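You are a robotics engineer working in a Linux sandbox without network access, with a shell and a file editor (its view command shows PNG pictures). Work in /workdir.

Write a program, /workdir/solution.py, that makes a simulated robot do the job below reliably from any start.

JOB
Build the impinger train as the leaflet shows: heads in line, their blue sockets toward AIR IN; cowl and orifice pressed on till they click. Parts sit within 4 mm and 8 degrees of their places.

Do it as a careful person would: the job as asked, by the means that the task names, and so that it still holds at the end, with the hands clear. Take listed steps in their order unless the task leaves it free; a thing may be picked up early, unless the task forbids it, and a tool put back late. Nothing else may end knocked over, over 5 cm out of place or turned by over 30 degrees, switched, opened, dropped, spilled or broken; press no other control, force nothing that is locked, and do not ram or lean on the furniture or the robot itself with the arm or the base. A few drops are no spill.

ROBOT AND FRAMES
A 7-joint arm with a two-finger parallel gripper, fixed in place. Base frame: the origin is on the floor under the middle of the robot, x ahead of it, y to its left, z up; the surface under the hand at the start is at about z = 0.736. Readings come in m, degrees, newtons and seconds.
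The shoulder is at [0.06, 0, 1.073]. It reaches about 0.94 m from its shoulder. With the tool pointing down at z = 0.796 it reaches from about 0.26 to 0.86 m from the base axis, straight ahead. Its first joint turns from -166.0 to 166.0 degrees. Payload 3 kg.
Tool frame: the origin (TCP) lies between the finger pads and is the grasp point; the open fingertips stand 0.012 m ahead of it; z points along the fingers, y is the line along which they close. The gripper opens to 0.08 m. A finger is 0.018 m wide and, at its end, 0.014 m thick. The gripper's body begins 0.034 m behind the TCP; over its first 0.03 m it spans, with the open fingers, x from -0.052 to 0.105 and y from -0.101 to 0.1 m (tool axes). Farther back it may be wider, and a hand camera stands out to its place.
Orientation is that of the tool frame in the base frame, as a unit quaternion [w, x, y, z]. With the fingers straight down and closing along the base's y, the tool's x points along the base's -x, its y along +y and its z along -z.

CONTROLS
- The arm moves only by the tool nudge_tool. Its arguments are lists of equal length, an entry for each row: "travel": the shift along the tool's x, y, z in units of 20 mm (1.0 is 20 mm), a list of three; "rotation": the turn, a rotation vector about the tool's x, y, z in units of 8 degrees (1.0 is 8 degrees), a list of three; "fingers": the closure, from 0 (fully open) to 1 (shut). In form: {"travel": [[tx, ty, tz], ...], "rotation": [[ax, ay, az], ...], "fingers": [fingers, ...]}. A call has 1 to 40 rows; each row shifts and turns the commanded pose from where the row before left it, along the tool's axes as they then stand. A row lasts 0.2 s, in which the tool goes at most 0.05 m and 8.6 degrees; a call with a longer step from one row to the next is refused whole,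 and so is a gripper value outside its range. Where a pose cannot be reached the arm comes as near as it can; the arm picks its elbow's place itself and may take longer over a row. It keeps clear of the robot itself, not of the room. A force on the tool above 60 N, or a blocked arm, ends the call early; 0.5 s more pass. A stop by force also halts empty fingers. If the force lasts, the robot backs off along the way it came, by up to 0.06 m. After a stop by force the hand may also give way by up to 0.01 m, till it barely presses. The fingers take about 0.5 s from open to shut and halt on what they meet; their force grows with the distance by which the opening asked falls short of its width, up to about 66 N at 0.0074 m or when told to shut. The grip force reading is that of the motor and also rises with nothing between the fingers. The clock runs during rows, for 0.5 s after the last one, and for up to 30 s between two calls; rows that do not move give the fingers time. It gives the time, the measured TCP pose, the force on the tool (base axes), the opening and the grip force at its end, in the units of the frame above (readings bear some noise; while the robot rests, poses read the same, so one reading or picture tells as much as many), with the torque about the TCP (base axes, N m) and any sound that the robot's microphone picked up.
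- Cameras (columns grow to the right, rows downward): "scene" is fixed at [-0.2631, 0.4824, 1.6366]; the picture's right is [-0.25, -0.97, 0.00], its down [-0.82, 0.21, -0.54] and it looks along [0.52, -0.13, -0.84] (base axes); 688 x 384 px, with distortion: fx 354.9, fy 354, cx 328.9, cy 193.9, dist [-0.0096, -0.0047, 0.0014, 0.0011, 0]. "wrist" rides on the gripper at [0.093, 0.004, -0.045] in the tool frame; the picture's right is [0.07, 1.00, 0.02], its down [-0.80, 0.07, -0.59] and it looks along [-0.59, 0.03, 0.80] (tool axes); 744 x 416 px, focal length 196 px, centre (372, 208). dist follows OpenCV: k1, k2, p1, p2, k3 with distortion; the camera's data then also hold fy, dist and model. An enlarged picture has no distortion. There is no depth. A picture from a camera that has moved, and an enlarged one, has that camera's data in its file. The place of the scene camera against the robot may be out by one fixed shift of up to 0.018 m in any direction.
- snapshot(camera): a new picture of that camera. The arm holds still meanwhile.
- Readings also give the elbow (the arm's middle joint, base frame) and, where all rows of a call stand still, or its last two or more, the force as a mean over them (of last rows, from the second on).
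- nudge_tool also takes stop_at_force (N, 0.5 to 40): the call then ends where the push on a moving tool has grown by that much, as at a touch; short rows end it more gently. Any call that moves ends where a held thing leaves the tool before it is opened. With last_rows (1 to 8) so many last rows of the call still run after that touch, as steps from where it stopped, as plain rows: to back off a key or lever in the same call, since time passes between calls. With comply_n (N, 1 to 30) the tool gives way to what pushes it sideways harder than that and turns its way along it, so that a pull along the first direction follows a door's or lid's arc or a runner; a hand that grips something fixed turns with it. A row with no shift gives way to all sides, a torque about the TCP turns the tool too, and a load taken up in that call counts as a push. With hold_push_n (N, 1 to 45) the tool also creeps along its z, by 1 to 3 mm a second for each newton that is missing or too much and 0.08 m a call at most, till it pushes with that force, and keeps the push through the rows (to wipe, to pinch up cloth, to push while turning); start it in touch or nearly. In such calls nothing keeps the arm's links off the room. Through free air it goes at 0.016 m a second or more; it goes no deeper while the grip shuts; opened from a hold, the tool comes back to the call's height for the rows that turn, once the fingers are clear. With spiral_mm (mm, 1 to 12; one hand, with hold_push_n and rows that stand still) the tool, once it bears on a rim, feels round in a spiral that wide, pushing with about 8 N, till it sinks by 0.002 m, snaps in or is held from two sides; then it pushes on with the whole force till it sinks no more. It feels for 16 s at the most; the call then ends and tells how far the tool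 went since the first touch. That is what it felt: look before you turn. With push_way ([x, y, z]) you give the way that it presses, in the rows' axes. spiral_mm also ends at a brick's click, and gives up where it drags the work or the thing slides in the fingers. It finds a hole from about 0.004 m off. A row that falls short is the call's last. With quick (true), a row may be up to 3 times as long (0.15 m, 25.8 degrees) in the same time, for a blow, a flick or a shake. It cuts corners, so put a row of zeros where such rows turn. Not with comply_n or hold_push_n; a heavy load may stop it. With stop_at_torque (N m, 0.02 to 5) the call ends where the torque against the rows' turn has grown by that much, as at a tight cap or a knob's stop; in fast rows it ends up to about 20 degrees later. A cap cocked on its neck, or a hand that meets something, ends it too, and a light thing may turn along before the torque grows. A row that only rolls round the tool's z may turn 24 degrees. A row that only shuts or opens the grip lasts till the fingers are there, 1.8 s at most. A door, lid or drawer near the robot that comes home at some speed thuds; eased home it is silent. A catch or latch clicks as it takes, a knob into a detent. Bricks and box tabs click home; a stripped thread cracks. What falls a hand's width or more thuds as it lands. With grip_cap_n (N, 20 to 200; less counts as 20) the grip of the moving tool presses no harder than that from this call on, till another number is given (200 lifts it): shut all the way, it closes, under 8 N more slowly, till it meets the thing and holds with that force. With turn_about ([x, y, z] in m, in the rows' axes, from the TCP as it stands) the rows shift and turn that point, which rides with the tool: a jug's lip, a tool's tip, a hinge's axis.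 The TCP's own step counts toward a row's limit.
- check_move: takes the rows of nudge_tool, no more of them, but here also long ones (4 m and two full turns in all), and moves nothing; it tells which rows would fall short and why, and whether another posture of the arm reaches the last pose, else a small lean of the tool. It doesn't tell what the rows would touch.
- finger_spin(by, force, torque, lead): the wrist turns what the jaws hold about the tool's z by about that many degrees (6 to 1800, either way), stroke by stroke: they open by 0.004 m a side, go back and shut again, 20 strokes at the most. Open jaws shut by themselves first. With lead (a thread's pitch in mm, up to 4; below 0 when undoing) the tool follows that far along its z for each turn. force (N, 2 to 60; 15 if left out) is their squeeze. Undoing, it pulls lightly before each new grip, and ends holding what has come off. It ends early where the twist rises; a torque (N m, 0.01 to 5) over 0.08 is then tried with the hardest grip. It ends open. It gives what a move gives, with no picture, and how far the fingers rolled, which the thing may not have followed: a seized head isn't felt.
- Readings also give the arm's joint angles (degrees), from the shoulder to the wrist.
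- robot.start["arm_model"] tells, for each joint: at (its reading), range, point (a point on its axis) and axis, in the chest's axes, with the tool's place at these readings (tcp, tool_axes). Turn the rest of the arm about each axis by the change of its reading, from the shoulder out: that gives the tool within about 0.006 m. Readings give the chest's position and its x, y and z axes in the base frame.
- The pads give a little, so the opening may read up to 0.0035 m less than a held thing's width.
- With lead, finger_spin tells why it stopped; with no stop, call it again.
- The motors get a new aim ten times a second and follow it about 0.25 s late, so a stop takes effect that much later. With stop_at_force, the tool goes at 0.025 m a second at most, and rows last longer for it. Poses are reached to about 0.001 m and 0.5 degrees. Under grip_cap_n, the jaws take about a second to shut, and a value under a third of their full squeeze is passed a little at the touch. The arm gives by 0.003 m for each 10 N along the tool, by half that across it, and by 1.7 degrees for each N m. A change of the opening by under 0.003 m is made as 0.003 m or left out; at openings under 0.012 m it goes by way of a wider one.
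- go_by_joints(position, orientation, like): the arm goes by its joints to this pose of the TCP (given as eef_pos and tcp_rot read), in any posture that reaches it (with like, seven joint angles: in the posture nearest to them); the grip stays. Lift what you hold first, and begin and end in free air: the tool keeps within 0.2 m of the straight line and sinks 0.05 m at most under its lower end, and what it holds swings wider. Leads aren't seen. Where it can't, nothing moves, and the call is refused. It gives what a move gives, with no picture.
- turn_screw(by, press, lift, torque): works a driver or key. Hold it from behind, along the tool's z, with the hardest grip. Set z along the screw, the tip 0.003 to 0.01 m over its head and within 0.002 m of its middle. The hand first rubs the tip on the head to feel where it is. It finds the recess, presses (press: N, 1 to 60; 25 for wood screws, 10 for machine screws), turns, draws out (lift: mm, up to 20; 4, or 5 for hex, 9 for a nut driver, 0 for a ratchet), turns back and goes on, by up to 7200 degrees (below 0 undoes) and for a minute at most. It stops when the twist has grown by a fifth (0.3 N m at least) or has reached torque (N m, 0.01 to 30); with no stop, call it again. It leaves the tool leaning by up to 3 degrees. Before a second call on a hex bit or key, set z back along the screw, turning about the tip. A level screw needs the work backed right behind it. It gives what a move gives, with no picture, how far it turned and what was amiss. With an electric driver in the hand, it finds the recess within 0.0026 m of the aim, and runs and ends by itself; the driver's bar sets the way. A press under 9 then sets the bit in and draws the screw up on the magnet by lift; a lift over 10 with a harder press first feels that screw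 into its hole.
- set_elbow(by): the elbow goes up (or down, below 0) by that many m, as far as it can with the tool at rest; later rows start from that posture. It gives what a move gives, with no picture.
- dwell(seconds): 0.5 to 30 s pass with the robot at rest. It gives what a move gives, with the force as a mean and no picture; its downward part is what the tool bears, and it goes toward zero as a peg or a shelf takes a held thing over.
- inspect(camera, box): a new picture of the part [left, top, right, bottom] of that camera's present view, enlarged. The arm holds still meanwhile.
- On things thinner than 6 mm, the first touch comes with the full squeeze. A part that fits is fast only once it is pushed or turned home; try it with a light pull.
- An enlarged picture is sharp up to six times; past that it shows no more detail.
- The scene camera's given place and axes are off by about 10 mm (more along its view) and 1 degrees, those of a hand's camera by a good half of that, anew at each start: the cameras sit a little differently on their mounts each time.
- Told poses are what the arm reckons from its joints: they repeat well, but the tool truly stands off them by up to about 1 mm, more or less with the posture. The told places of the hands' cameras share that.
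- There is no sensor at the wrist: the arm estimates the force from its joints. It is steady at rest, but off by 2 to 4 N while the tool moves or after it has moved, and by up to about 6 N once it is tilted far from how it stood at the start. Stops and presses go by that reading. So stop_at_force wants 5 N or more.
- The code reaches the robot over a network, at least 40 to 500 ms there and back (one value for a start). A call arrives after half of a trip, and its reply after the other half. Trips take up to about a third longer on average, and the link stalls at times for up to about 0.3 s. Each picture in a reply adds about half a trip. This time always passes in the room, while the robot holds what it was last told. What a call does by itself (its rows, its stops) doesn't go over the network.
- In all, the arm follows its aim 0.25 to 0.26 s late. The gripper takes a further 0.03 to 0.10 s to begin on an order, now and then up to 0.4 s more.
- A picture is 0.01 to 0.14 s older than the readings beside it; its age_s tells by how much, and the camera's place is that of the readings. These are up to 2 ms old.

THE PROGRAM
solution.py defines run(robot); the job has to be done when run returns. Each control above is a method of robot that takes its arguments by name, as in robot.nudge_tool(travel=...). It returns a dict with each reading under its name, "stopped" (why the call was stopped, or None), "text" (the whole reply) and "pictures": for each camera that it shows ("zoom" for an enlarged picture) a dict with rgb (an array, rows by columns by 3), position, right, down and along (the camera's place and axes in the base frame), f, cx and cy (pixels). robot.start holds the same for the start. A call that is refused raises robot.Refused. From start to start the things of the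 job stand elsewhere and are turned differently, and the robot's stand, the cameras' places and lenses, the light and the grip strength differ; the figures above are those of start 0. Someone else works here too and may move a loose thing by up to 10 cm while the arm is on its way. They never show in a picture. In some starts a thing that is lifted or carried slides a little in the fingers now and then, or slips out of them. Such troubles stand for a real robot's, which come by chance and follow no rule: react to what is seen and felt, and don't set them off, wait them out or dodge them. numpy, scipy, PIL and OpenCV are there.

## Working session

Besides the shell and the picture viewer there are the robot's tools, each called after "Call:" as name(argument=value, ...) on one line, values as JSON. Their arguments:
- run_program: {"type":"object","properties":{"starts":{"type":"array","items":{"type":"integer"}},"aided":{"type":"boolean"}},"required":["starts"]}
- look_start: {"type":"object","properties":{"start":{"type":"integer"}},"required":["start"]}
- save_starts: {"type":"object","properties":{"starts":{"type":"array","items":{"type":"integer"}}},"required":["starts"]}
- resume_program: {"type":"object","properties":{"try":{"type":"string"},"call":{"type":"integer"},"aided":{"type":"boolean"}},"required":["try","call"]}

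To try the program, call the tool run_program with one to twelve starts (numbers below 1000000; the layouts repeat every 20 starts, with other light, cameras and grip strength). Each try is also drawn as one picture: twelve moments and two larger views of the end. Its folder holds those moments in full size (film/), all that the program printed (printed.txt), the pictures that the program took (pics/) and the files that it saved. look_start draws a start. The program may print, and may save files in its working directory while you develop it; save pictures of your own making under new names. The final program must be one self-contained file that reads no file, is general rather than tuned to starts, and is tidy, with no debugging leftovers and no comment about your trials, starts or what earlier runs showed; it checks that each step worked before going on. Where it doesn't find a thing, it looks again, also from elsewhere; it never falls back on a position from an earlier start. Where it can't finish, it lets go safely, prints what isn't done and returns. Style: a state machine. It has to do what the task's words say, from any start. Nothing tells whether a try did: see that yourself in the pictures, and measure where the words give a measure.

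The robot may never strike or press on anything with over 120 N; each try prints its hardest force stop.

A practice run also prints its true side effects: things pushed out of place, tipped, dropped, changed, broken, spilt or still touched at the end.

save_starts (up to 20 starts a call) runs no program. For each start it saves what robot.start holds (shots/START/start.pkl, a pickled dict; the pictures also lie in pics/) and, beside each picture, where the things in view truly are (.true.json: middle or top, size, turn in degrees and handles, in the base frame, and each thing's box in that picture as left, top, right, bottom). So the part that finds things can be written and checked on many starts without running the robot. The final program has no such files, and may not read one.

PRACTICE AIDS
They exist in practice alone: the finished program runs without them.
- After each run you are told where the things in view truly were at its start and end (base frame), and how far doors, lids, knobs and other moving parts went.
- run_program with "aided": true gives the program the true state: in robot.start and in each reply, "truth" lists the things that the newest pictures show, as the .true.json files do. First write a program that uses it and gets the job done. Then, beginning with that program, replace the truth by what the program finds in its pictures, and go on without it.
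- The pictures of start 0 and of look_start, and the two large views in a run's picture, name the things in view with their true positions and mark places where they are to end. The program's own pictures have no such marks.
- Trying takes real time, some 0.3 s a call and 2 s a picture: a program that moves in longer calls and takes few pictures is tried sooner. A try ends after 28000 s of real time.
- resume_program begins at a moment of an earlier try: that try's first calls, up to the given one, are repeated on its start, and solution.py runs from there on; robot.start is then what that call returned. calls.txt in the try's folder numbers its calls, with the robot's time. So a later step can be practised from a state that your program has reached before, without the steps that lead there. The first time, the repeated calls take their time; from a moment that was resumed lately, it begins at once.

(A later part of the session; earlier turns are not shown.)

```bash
        view = self.arm.look(self.bench.skin(kind.shape, self.carried), 0.012)
        options = []
        for doubt, rolls, pitches, slides in (
                (0.0, [0], [0], np.zeros(3)),
                (0.04, range(-4, 5, 2), [0], np.mgrid[0:1, -1:2, -4:15]),
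                (0.05 if knocked else 0.25, range(-4, 5, 2), range(-15, 16, 3), np.mgrid[-3:4, -1:2, -4:13])):
            guesses = [view.tool @ Pose(np.zeros(3), turn([roll, pitch, 0])) @ self.gripped
                       for roll, pitch in product(rolls, pitches)]
            shifts = slides.reshape(3, -1).T * MM @ view.tool.R.T
            guess, _ = best_match(view, kind.shape, guesses, scale, shifts, 0.7 * MM)
            pose, score = fit([view], kind.shape, guess, scale, [0.3, 0.7, 1, 3, 0.3, 2], 1.5, view.tool)
            options.append((score - doubt, pose))
        score, pose = max(options, key=lambda option: option[0])
        if score > 0.3:
            self.held = view.tool.inverse() @ pose

    def see_sockets(self, reach):
        """Adds a picture of what takes the part to the views, and updates the seat from all of them."""
        hosts = self.wanted.hosts
        points = np.vstack([self.bench.skin(self.bench.showing(host), host.pose) for host in hosts])
        self.views.append(self.arm.look(points, 0.012))
        covers = [(self.wanted.kind.shape, self.carried)]
        return all([self.bench.refit(host, self.views, reach, covers) for host in hosts])


# ---------------------------------------------------------------- the job

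class Builder(Handler):
    """The state machine: each state is a method that returns the next one."""
    PATIENCE = 9

    def __init__(self, robot):
        super().__init__(robot)
        self.mishaps = (Halted, robot.Refused)
        self.visits = Counter()
        self.felt_home = False

    def run(self):
        state = self.survey
        while state:
            self.visits[state, self.wanted] += 1
            if self.tries(state) > self.PATIENCE:
                return self.give_up(state)
            try:
                state = state()
            except self.mishaps:
                state = self.recover

    def tries(self, state):
        return self.visits[state, self.wanted]

    # -- getting to know the bench

    def survey(self):
        """Sweeps the camera over the bench, on another ring each time."""
        arm = self.arm
        radius, first = ((0.40, 95), (0.58, 100), (0.33, 108))[(self.tries(self.survey) - 1) % 3]
        angles = np.linspace(first, 55 - first, max(int(radius / 0.066), 6))
        self.rise()
        arm.opening = arm.opening if self.held else arm.FULL_OPENING
        self.views = [view for view in self.views[-16:] if self.tries(self.survey) > 1 and len(self.views) > 2]
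        for angle in angles if azimuth(arm.aim.p) > 27 else angles[::-1]:
            arm.move(from_polar(angle, radius, SURVEY_HEIGHT))
            self.views += arm.look_ahead()
        return self.take_stock if self.bench.block.pose else self.measure_block

    def measure_block(self):
        """Looks at the block from all round: that gives its place, the kit's size and the camera's true mount."""
        arm, bench = self.arm, self.bench
        spotted = spot_block(self.views, BENCH_HEIGHT + BLOCK.length * MM, 0.6)
        if not spotted:
            return self.survey
        pose, scale = spotted
        views = []
        for twist, height, lean, pitch in ((-90, .33, 30, 0), (-90, .28, -15, 30), (0, .36, 20, 0), (0, .26, 20, 0),
                                           (90, .33, 30, 0), (90, .28, -15, 30), (180, .32, 12, 5)):
            arm.move(arm.watching(pose.p, height, lean, tool_axes(azimuth(pose.p) + twist, pitch)))
            views.append(arm.look(pose.out(BLOCK_SHAPE.skin * scale), 0.025))
        result = calibrate(views, pose, scale)
        if not result:
            self.views = []
            return self.survey
        arm.correction, bench.block.pose, bench.scale = result
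        for view in self.views:
            view.correct(arm.correction)
        return self.take_stock

    def take_stock(self):
        """Finds the leaflet, the block and the loose parts in the survey's pictures."""
        bench = self.bench
        if not len(bench.leaflet):
            bench.leaflet = spot_leaflet(self.views, bench.top)
        if self.wanted:
            bench.follow_block(self.views[-12:])
        if self.held:
            return self.carry
        complete = bench.spot_loose(self.views, self.wanted and self.wanted.kind)
        return self.choose if complete or self.tries(self.survey) >= 3 else self.survey

    # -- fetching a part

    def choose(self):
        """Takes the leaflet's next part, and for it a stray one, or else the one nearest the block."""
        bench = self.bench
        if not bench.missing:
            return self.inspect
        self.wanted = bench.missing[0]
        self.source = min((part for part in bench.loose if part.kind is self.wanted.kind),
                          key=lambda part: apart(part.pose.p, bench.block.pose.p) - part.stray, default=None)
        return self.approach if self.source else self.survey

    def approach(self):
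        """Comes down over the part in two stages, and looks at each whether it is still there."""
        arm, bench, source = self.arm, self.bench, self.source
        over_top = (source.kind.radius if source.stray else source.kind.grip_depth) * bench.scale * UP
        arm.opening = arm.FULL_OPENING * 0.7
        self.views = []
        if not source.stray:
            self.travel(self.grasp().shifted(over_top + 0.08 * UP))
        if not (self.examine(source) if source.stray else self.see(source, 16)):
            bench.loose.remove(source)
            bench.mistaken.append(source)
            return self.survey
        grasp = self.grasp()
        arm.opening = self.span(grasp.inverse() @ source.pose) + SLACK
        (self.travel if source.stray else arm.move)(grasp.shifted(over_top + 0.07 * UP))
        arm.move(grasp.shifted(over_top + 0.024 * UP))
        self.gripped = grasp.inverse() @ source.pose
        return self.pick if self.see(source, 5) or self.tries(self.approach) % 3 == 0 else self.approach

    def pick(self):
        arm, source = self.arm, self.source
        goal = (source.pose @ self.gripped.inverse()).p
        floor = self.bench.skin(source.kind.shape, source.pose)[:, 2].min()
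        to_floor = goal[2] - self.hang(arm.tool) < floor + 2 * MM
        arm.shift(at_height(goal - arm.tool.p, -6 * MM), 3 * MM)
        if arm.feel(goal - arm.tool.p - to_floor * 6 * MM * UP, 1.5 * MM if to_floor else 3 * MM):
            if arm.tool.p[2] - goal[2] > 3 * MM:
                return self.recover
            arm.shift(0.5 * MM * UP, MM)
        arm.grip(0.0)
        self.held = self.gripped = arm.tool.inverse() @ source.pose
        if not self.holds():
            self.held = None
            return self.recover
        self.bench.loose.remove(source)
        return self.lift

    def lift(self):
        """Draws the part straight out of its rack."""
        kind = self.wanted.kind
        self.arm.shift(((kind.length - kind.bare) * self.bench.scale + 0.015) * UP, 6 * MM)
        if not self.holds():
            return self.recover
        return self.set_aside if self.source.stray and self.prospect(self.held) < self.FEASIBLE else self.carry

    def set_aside(self):
        """Lays a stray part where there is room to take it by a better grip."""
        bench, kind = self.bench, self.wanted.kind
        obstacles = bench.obstacles()
        places = [(a + b) / 2 for a, b in product(bench.known_places, repeat=2)]
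        place = max(places, key=lambda p: apart(obstacles, p).min() - abs(apart(p, SHOULDER) - 0.5) / 4)
        pitch = min(range(-15, 46, 5), key=lambda pitch: abs((Pose(place, tool_axes(0, pitch)) @ self.held).tilt - 90))
        options = []
        for yaw in range(0, 360, 15):
            tool = Pose(place, tool_axes(yaw, pitch))
            tool.p[2] = bench.top + self.hang(tool)
            leaning = Pose(tool.p, tool_axes(bearing((tool @ self.held).R[:, 2]), 45))
            options.append((sum(self.merit(pose, self.held, obstacles) for pose in (tool, leaning)), tool))
        pose = self.put_down(max(options, key=lambda option: option[0])[1])
        bench.loose.append(Part(kind, pose, stray=True))
        return self.choose

    # -- seating it

    def carry(self):
        """Brings the part to the train, and looks steeply down on its socket."""
        arm, bench = self.arm, self.bench
        tool = self.placing(self.held)[1]
        mouth = bench.at_depth(bench.seat(self.wanted), self.wanted.kind.proud)
        tallest = max(part.pose.p[2] for part in [bench.block] + bench.built + bench.loose
                      if apart(part.pose.p, mouth) < 0.17)
        height = max((tool.R @ arm.camera.p)[2] + self.hang(tool) + tallest + 0.025 - mouth[2], 0.09)
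        extent = 0.07 if self.wanted.kind is LINK else 0.03
        lean = max(np.degrees(np.arctan(arm.near_edge(tool.R) + extent / height)), 12.0)
        self.travel(arm.watching(mouth, height, lean, tool.R))
        if not self.holds():
            return self.recover
        self.views = []
        self.see_held(self.tries(self.insert) % 2)
        return self.align if self.see_sockets(8) or self.see(bench.block, 3) else self.survey

    def align(self):
        """Hangs the part plumb over its socket, and measures both once more."""
        kind = self.wanted.kind
        above = ((kind.length - kind.proud) * self.bench.scale + 0.016) * UP
        for _ in range(3):
            seat = self.bench.seat(self.wanted)
            if kind in (HEAD, LINK):
                tool = self.placing(self.held)[1].shifted(above)
            else:
                tool = Pose.upright(seat.p + above, self.carried.yaw) @ self.held.inverse()
            self.arm.move(Pose(at_height(tool.p, max(tool.p[2], self.arm.aim.p[2])), tool.R), tool)
            if not self.holds():
                return self.recover
            planned = self.held
            self.see_held(self.tries(self.insert) % 2)
            if np.linalg.norm(planned.R[:, 2] - self.held.R[:, 2]) < np.radians(1.2):
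                break
        return self.insert if self.see_sockets(3) or self.tries(self.align) > 1 else self.carry

    def insert(self):
        """Lowers the part till it touches; if that is on the rim, it tries again, later a little to each side."""
        arm, kind, scale = self.arm, self.wanted.kind, self.bench.scale
        entry = (kind.plug - kind.proud) * scale
        forward, sideways = ((0, 0), (0, 0), (2, 0), (-2, 0), (0, 2), (0, -2), (4, 0), (-4, 0), (0, 0))[
            self.tries(self.insert) - 1]
        aside = turn(tool_angles(arm.aim.R)[0] * UP) @ [forward, sideways, 0] * MM
        self.unloaded, arm.heard = arm.force[2], ""
        touched = any(arm.feel(self.offset() + aside + (entry + gap * MM) * UP, 3 * MM) for gap in (10, 5, 1.5))
        for height, step in ((entry - 4 * MM, MM), (3 * MM, 3 * MM), (-6 * MM, MM)):
            way = self.offset()[2] + height
            touched = touched or (way < 0 and arm.feel(way * UP, step, 7.0))
        if not self.holds():
            return self.recover
        if "snap" in arm.heard or (touched and self.offset()[2] > -min(entry - 3.5 * MM, 9 * MM)):
            return self.press
        arm.shift(max(self.offset()[2] + (kind.length - kind.proud) * scale + 0.016, 0.005) * UP, 4 * MM)
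        return self.carry

    def press(self):
        """Pushes the part the rest of the way: gently if it sticks, firmly if it has to click."""
        part = self.wanted
        if part.kind in CLICKING and self.held.tilt > 145:
            if part.hosts[0].pose.tilt > 2.5:
                self.bench.stand_up(part)
            self.bear(self.offset, lambda: "snap" in self.arm.heard, 48)
        else:
            self.bear(self.offset, lambda: self.offset()[2] > -2 * MM, 14)
        part.clicked = "snap" in self.arm.heard
        return self.release

    def release(self):
        part = self.wanted
        self.felt_home = part.clicked or abs(self.offset()[2]) < 2.5 * MM
        part.pose = Pose.upright(self.bench.seat(part).p, self.carried.yaw)
        self.let_go()
        return self.verify

    def verify(self):
        """Looks whether the part stayed in its seat; in doubt, from three more sides."""
        arm, bench, part = self.arm, self.bench, self.wanted
        arm.opening = arm.FULL_OPENING * 0.7
        arm.move(arm.aim.shifted(0.05 * UP))
        expected = part.pose
        if not (self.see(part, 6) and bench.seated(part) and part.pose.tilt < 3.5):
            part.pose = expected
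            seen = self.examine(part)
            if not (bench.seated(part) if seen else self.felt_home) and not part.clicked:
                bench.loose += [Part(part.kind, part.pose, part.sockets)] if seen else []
                part.pose = None
                return self.choose if seen else self.survey
        if part.kind in WOBBLY + CLICKING and part.pose.tilt > 3.5 and self.tries(self.straighten) < 3:
            return self.straighten
        if part.kind in CLICKING and not part.clicked and self.tries(self.push_home) < 2:
            return self.push_home
        return self.choose

    def over_seat(self, depth):
        """The best upright tool pose with the tool's origin at that depth (mm) of the seated part."""
        return self.placing(Pose(-depth * MM * UP, TOOL_DOWN))[1]

    def straighten(self):
        """Pinches a leaning part where it ought to stand, which sets it upright."""
        arm, bench, part = self.arm, self.bench, self.wanted
        lean = bearing(part.pose.R[:, 2])
        bench.stand_up(part)
        tools = [Pose(bench.at_depth(part.pose, part.kind.grip_depth), tool_axes(lean + side)) for side in (90, 270)]
        tool = min(tools, key=lambda pose: abs(polar(pose)[3] - 30))
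        arm.opening = part.kind.grip_width * bench.scale + 0.04
        self.travel(tool.shifted(0.04 * UP))
        arm.feel(tool.p - arm.tool.p, 3 * MM)
        for gap in (24, 18, 12, 6, 0):
            arm.grip(part.kind.grip_width * bench.scale + gap * MM)
        arm.grip(arm.opening + SLACK)
        arm.shift(0.03 * UP, 5 * MM)
        return self.verify

    def push_home(self):
        """Presses with the fingertips on a part that has not clicked yet."""
        arm, part = self.arm, self.wanted
        tool = self.over_seat(-12)
        arm.opening = max(part.kind.grip_width * self.bench.scale - 18 * MM, 0.0)
        self.travel(tool.shifted(0.02 * UP))
        arm.shift(at_height(tool.p - arm.tool.p, -0.01), 3 * MM)
        self.unloaded, arm.heard = arm.force[2], ""
        arm.feel(tool.p - arm.tool.p - 3 * MM * UP, MM, 7.0)
        self.bear(lambda: tool.p - arm.tool.p, lambda: "snap" in arm.heard, 50)
        part.clicked = "snap" in arm.heard
        arm.shift(0.012 * UP, 4 * MM)
        return self.verify

    # -- mishaps and the end

    def recover(self):
        """Backs off after a touch or a slip; a part that is lost is looked for, first in its seat if that is near."""
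        arm, bench = self.arm, self.bench
        if self.holds():
            arm.shift(0.02 * UP, 4 * MM)
            return self.carry
        lost, self.held = self.held and self.carried, None
        arm.grip(max(arm.opening, arm.width + 8 * MM))
        arm.shift(0.04 * UP, 5 * MM)
        if lost and apart(lost.p, bench.seat(self.wanted).p) < 0.015:
            self.wanted.pose, self.felt_home = Pose.upright(bench.seat(self.wanted).p, lost.yaw), False
        if self.wanted and self.wanted.pose:
            return self.verify
        return self.choose if self.source in bench.loose else self.survey

    def inspect(self):
        """Lets the train settle, then checks that its two wobbly ends still stand upright."""
        self.rise()
        self.arm.rest(10)
        for part in self.bench.train[-2:]:
            host = part.hosts[0]
            if self.examine(host) and host.pose.tilt > 3.5 and self.visits[self.straighten, part] < 4:
                self.wanted, self.felt_home = part, True
                part.pose = host.pose @ Pose(part.kind.proud * self.bench.scale * UP)
                return self.straighten
        return self.finish

    def finish(self):
        self.rise()
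        silent = [part.kind.name for part in self.bench.train if part.kind in CLICKING and not part.clicked]
        print(f"Not done: no click from the {' and the '.join(silent)}." if silent else "The impinger train is built.")

    def give_up(self, state):
        """Puts a held part back where it came from, clears the hand and tells what is left."""
        for step in (lambda: self.holds() and self.put_down(self.source.pose @ self.held.inverse()), self.rise):
            with suppress(*self.mishaps):
                step()
        left = ", ".join(part.kind.name for part in self.bench.missing) or "the last check"
        print(f"Not done: {left}. The step '{state.__name__}' kept failing.")


def run(robot):
    Builder(robot).run()
E
python3 - <<'E'
import sys; sys.path.insert(0,'/workdir')
from ed import *
sub('p1_geom.py','from dataclasses import dataclass, field\nfrom itertools import combinations\n','from contextlib import suppress\nfrom dataclasses import dataclass, field\nfrom itertools import combinations, product\n')
sub('p3_shapes.py','SOCKET = 13.0\n','SOCKET = 13.0\nLINK_SPAN = 21.0\n')
sub('p3_shapes.py','[Arch(21, 19, 3.75, AMBER)] + [Prism(polygon(3.95, x), -22.75, -47, ends="-f") for x in (21, -21)])','[Arch(LINK_SPAN, 19, 3.75, AMBER)]\n    + [Prism(polygon(3.95, x), -22.75, -47, ends="-f") for x in (LINK_SPAN, -LINK_SPAN)])')
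sub('spy.py',"""patch(Builder,'bear',lambda s,r,*a: say('   bear %.1f'%r,'off',r1(s.offset()),'F',r1(s.arm.force,1),'w',r1(s.arm.width)))
""","""patch(Bench,'resolve',lambda s,r,part,*a: say('   #%d resolve'%G['r'].n,part.kind.name,r,G['sc'],truth_err(part.kind,part.pose),('seat '+r1(part.pose.p-s.seat(part).p)) if part.sockets else ''),True)
patch(Builder,'grasp',lambda s,r,*a: s.source.stray and say('   grasp',r1(polar(r)[3:],1),'room',r1(s.arm.clearance(r,s.span(r.inverse()@s.source.pose)+SLACK,s.bench.obstacles([s.source]))),'prospect %.0f'%s.prospect(r.inverse()@s.source.pose)))
_bear=Builder.bear
def bear(s,miss,done,most):
    L=[]
    def m():
        x=miss(); t='%.0f:%.1f'%(s.arm.force[2]-s.unloaded,x[2]*1e3)
        if not L or L[-1]!=t: L.append(t)
        return x
    _bear(s,m,done,most); m(); len(L)>1 and say('   bear',*L)
Builder.bear=bear
""")
sub('spy.py',"n!='bear'","n not in('bear','see_held','grasp','over_seat')")
sub('spy.py',"round(p.pose.tilt)) for p in s.loose]","round(p.pose.tilt),round((p.pose.p[2]-s.top)*1e3)) for p in s.loose if p.stray],len(s.loose)")
E
bash build.sh spy
cat > dev/t_stray.py <<'E'
import sys; sys.path.insert(0,'dev')
from rp import *
from multiprocessing import Pool
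INV={v:k for k,v in NAME.items()}
def job(d):
    cv2.setNumThreads(1); R=Run(d); out=[]; ims=[]
    sv=[e for e in R.E if e['ev']=='state' and e['state']=='survey']
    ns=[n for n,e in R.pics.items() if sv[-2]['n']<n<=sv[-1]['n']]; V=[R.view(n) for n in ns]
    T={(t['name'],tuple(t['centre'])):t for n in ns for t in R.pics[n]['T']}.values()
    for kind in KINDS.values():
        b=R.bench(sv[-2]); b.loose=[]; t0=time.time(); ok=b.spot_loose(V,kind); dt=time.time()-t0
        for p in b.loose:
            if p.kind is not kind: continue
            c=b.at_depth(p.pose,kind.length/2); t=min([t for t in T if t['name']==NAME[kind.name]],key=lambda t:np.linalg.norm(c-t['centre']),default=dict(centre=[0,0,0],tilt=-1))
            if p.stray or np.linalg.norm(c-t['centre'])>.006:
                s='%s %-8s %2.0fs stray %d tilt %3.0f/%3d err %s'%(d[-2:],kind.name[:8],dt,p.stray,p.pose.tilt,t['tilt'],r1(c-t['centre']))
                for e in R.E:
                    if e['ev']=='close' and np.linalg.norm(np.array(e['t']['centre'])-t['centre'])<.004 and np.linalg.norm(c-t['centre'])<.05:
                        W=[R.view(e['n']+i) for i in(2,4,6)]; ok=b.resolve(p,W); sc=fit(W,kind.shape,p.pose,b.scale,[.1]*6,.5)[1]
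                        s+=' -> %d %.2f tilt %.0f %s'%(ok,sc,p.pose.tilt,r1(b.at_depth(p.pose,kind.length/2)-t['centre']))
                out.append(s)
        miss=sum(q.kind is kind for q in b.train)-sum(q.kind is kind for q in b.loose)
        if miss: out.append('%s %s MISSING %d'%(d[-2:],kind.name,miss))
    return out
if __name__=='__main__':
    with Pool(6) as P:
        for o in P.map(job,sorted(glob.glob('runs/012*'))): print(*o,sep='\n')
E
nproc; export OMP_NUM_THREADS=1 OPENBLAS_NUM_THREADS=1; time timeout 560 python3 dev/t_stray.py 2>&1 | grep -v -i warn
```

```text
2
real	9m20.051s
user	0m0.359s
sys	0m0.032s
```

```bash
cd /workdir; pkill -f t_stray; ps aux | grep python | head; wc -l dev/p*.py; cat build.sh; cat dev/p1_geom.py dev/p2_view.py
```

```text
agent     4372  0.0  0.0   4320  2668 ?        S    23:39   0:00 grep python
  105 dev/p1_geom.py
  122 dev/p2_view.py
  155 dev/p3_shapes.py
  223 dev/p4_fit.py
  169 dev/p5_arm.py
   61 dev/p6_kit.py
  176 dev/p7_bench.py
  505 dev/p8_job.py
 1516 total
cd /workdir; cat dev/p[0-9]*.py > dev/sol.py
if [ "$1" = spy ]; then cat dev/sol.py dev/spy.py > solution.py; fi
if [ "$1" = final ]; then cp dev/sol.py solution.py; fi
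python3 -c "import sys; sys.path.insert(0,'.'); import solution"
"""Builds the impinger train: bottles, heads, links, cassette and drying tube, cowl and orifice."""
from collections import Counter
from contextlib import suppress
from dataclasses import dataclass, field
from itertools import combinations, product

import cv2
import numpy as np
from scipy.spatial.transform import Rotation

MM = 1e-3
UP = np.array([0.0, 0.0, 1.0])
TOOL_DOWN = np.diag([-1.0, 1.0, -1.0])
SHOULDER = np.array([0.06, 0.0, 1.073])
BENCH_HEIGHT = 0.74  # roughly; the true one is measured
SURVEY_HEIGHT = BENCH_HEIGHT + 0.37
SLACK = 9 * MM  # how much wider than a part the fingers open


# ---------------------------------------------------------------- geometry

def turn(vector):
    """Rotation matrix of a rotation vector in degrees."""
    return Rotation.from_rotvec(vector, degrees=True).as_matrix()


def heading(yaw):
    return turn([0, 0, yaw])[:, 0]


def bearing(vector):
    return float(np.degrees(np.arctan2(vector[1], vector[0])))


def azimuth(point):
    return bearing(point - SHOULDER)


def wrap(angle, period=360.0):
    return (angle + period / 2) % period - period / 2


def unit(v):
    return v / np.maximum(np.linalg.norm(v, axis=-1, keepdims=True), 1e-12)


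def apart(a, b):
    """Level distance."""
    return np.linalg.norm((np.asarray(a) - b)[..., :2], axis=-1)


def at_height(point, z):
    return np.array([point[0], point[1], z])


def level_grid(reach_x, reach_y, grain):
    x, y = (np.linspace(-reach, reach, 2 * int(np.ceil(reach / grain)) + 1) for reach in (reach_x, reach_y))
    return np.stack(np.meshgrid(x, y, 0.0), -1).reshape(-1, 3)


def tool_axes(yaw, pitch=0.0, roll=0.0):
    """Fingers down, the camera looking along yaw; pitch makes it look more steeply."""
    return Rotation.from_euler("ZYX", [yaw, pitch, roll], degrees=True).as_matrix() @ TOOL_DOWN


def tool_angles(axes):
    return Rotation.from_matrix(axes @ TOOL_DOWN).as_euler("ZYX", degrees=True)


class Pose:
    """A rigid placement: origin p and axes R."""

    def __init__(self, p, R=None):
        self.p = np.array(p, float)
        self.R = np.eye(3) if R is None else R

    @classmethod
    def upright(cls, p, yaw=0.0):
        return cls(p, turn([0, 0, yaw]))

    def __matmul__(self, other):
        return Pose(self.out(other.p), self.R @ other.R)

    def inverse(self):
        return Pose(-self.p @ self.R, self.R.T)

    def out(self, points):
        return np.asarray(points) @ self.R.T + self.p

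    def into(self, points):
        return (np.asarray(points) - self.p) @ self.R

    def shifted(self, by):
        return Pose(self.p + by, self.R)

    @property
    def yaw(self):
        return bearing(self.R[:, 0])

    @property
    def tilt(self):
        return float(np.degrees(np.arccos(np.clip(self.R[2, 2], -1, 1))))

    def angle_to(self, other):
        return float(np.degrees(Rotation.from_matrix(self.R.T @ other.R).magnitude()))


# ---------------------------------------------------------------- pictures

ANY = np.zeros(3)
BRIGHT = unit(np.array([1.0, 1.0, 1.0]))
RED = unit(np.array([1.0, -0.5, -0.5]))
BLUE = unit(np.array([-0.6, -0.4, 1.0]))
AMBER = unit(np.array([1.0, 0.0, -1.0]))
BRASS = unit(np.array([0.0, 1.0, -1.0]))


def sample(image, uv):
    """Bilinear values of an image at pixel coordinates of any shape, zero outside it."""
    flat = np.nan_to_num(uv.reshape(-1, 2)).clip(-1e4, 1e4).astype(np.float32)
    count = len(flat)
    flat = np.vstack([flat, np.zeros((1024 - count % 1024, 2), np.float32)]).reshape(-1, 1024, 2)
    values = cv2.remap(image, flat, None, cv2.INTER_LINEAR)
    return values.reshape((-1,) + image.shape[2:])[:count].reshape(uv.shape[:-1] + image.shape[2:])


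class Lens:
    """A pinhole camera at a pose."""

    def __init__(self, picture):
        axes = np.column_stack([picture["right"], picture["down"], picture["along"]])
        self.told = self.pose = Pose(picture["position"], Rotation.from_matrix(axes).as_matrix())
        self.f = np.array([picture["f"], picture.get("fy", picture["f"])])
        self.centre = np.array([picture["cx"], picture["cy"]]) - 0.5
        self.size = np.array(picture["rgb"].shape[1::-1])

    def project(self, points, pose=None):
        q = (pose or self.pose).into(points)
        return q[..., :2] / np.maximum(q[..., 2:], MM) * self.f + self.centre

    def ray(self, uv):
        xy = (np.asarray(uv, float) - self.centre) / self.f
        return np.concatenate([xy, np.ones_like(xy[..., :1])], -1) @ self.pose.R.T

    def on_level(self, uv, z):
        ray = self.ray(uv)
        return self.pose.p + ray * (z - self.pose.p[2]) / np.minimum(ray[..., 2:], -1e-3)

    def pixel_size(self, points):
        return np.maximum(self.pose.into(points)[..., 2], 0.01) / self.f[0]

    def frames(self, uv, margin=3):
        return np.all((uv >= margin) & (uv <= self.size - 1 - margin), axis=-1)


class View(Lens):
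    """A picture of the hand camera, with the pose and the opening of the hand."""

    def __init__(self, picture, mount, correction, width):
        super().__init__(picture)
        self.rgb = np.asarray(picture["rgb"], np.uint8)
        self.tool, self.width = self.told @ mount.inverse(), width
        self.slope_maps, self.tints = {}, {}
        self.correct(correction)

    def correct(self, correction):
        """Sets the camera's mounting error and masks the fingers out."""
        self.pose = self.told @ correction
        self.fingers = np.zeros(self.rgb.shape[:2], np.uint8)
        half = self.width / 2 / MM
        pad = [(x, half + y, z) for x in (-10, 10) for y in (-0.5, 15) for z in (11, -9)]
        shank = [(x, half + y, z) for x in (-12, 12) for y, z in ((6, -6), (17, -6), (14, -30), (36, -30))]
        for corners in (pad, shank):
            for side in (1, -1):
                uv = self.project(self.tool.out(np.array(corners) * [1, side, 1] * MM))
                cv2.fillConvexPoly(self.fingers, cv2.convexHull(uv.clip(-1e4, 1e4).astype(np.int32)), 1)

    def shows(self, points):
        uv = self.project(points)
        between_fingers = np.abs(self.tool.into(points)[..., 1]) < self.width / 2 + 2 * MM
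        return self.frames(uv) & (between_fingers | (sample(self.fingers, uv) == 0))

    def slopes(self, blur):
        """Colour gradients at a blur, scaled so that a step gives about its height."""
        blur = 2 ** (round(2 * np.log2(max(blur, 1.0))) / 2)
        if blur not in self.slope_maps:
            if len(self.slope_maps) > 1:
                self.slope_maps.clear()
            soft = cv2.GaussianBlur(self.rgb.astype(np.float32), (0, 0), blur)
            gain = float(2.5 * np.hypot(blur, 1.2) / 8)
            self.slope_maps[blur] = [cv2.Sobel(soft, cv2.CV_32F, *order) * gain for order in ((1, 0), (0, 1))]
        return self.slope_maps[blur]

    def steps(self, uv, normal, colour, blur):
        """Height of the expected colour step across and along edges, at uv (edge, offset, 2)."""
        gx, gy = (sample(g, uv) for g in self.slopes(blur))
        nx, ny = normal.T.astype(np.float32)[:, :, None, None]
        known = colour.any(1)[:, None]
        return [np.where(known, -np.einsum("eoc,ec->eo", g, colour), np.sqrt(np.einsum("eoc,eoc->eo", g, g)))
                for g in (gx * nx + gy * ny, gy * nx - gx * ny)]

    def tint(self, name):
        """Mask of the pixels that are red, blue, amber, or pale against the bench."""
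        if not self.tints:
            soft = cv2.GaussianBlur(self.rgb.astype(np.float32), (0, 0), 1.0) + 8
            light = soft.reshape(-1, 3)[::7]
            light = light[light.min(1) >= np.percentile(light.min(1), 70)]
            r, g, b = np.moveaxis(soft / np.median(light / light.mean(1, keepdims=True), axis=0), -1, 0)
            masks = {"red": (r > 1.45 * g) & (r - g > 25) & (g - b < 0.25 * (r - b)),
                     "blue": (b > 1.5 * r) & (b > 1.3 * g) & (b - r > 22),
                     "amber": (r > 1.45 * b) & (r - b > 18) & (g - b >= 0.25 * (r - b)) & (r > g),
                     "pale": g > 1.25 * cv2.erode(cv2.blur(g, (5, 5)), np.ones((61, 61), np.uint8)) + 8}
            self.tints = {key: (mask & (self.fingers == 0)).astype(np.uint8) for key, mask in masks.items()}
        return self.tints[name]

    def tinted_near(self, name, points, reach):
        """Whether a tint shows within reach of each point."""
        nearness = 1 / (1 + cv2.distanceTransform(1 - self.tint(name), cv2.DIST_L2, 3))
        return sample(nearness, self.project(points)) > 1 / (1.5 + reach / self.pixel_size(points))

    def patches(self, name, z, least, most):
        """Middles, on the level z, of the patches of a tint whose area in mm2 is within the limits."""
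        _, _, stats, centres = cv2.connectedComponentsWithStats(self.tint(name))
        pixels = stats[1:, cv2.CC_STAT_AREA]
        middle, right, below = (self.on_level(centres[1:] + shift, z) for shift in ([0, 0], [1, 0], [0, 1]))
        area = pixels * np.abs(np.cross(right - middle, below - middle)[:, 2]) / MM ** 2
        return middle[(least <= area) & (area <= most) & (pixels >= 8)]
```

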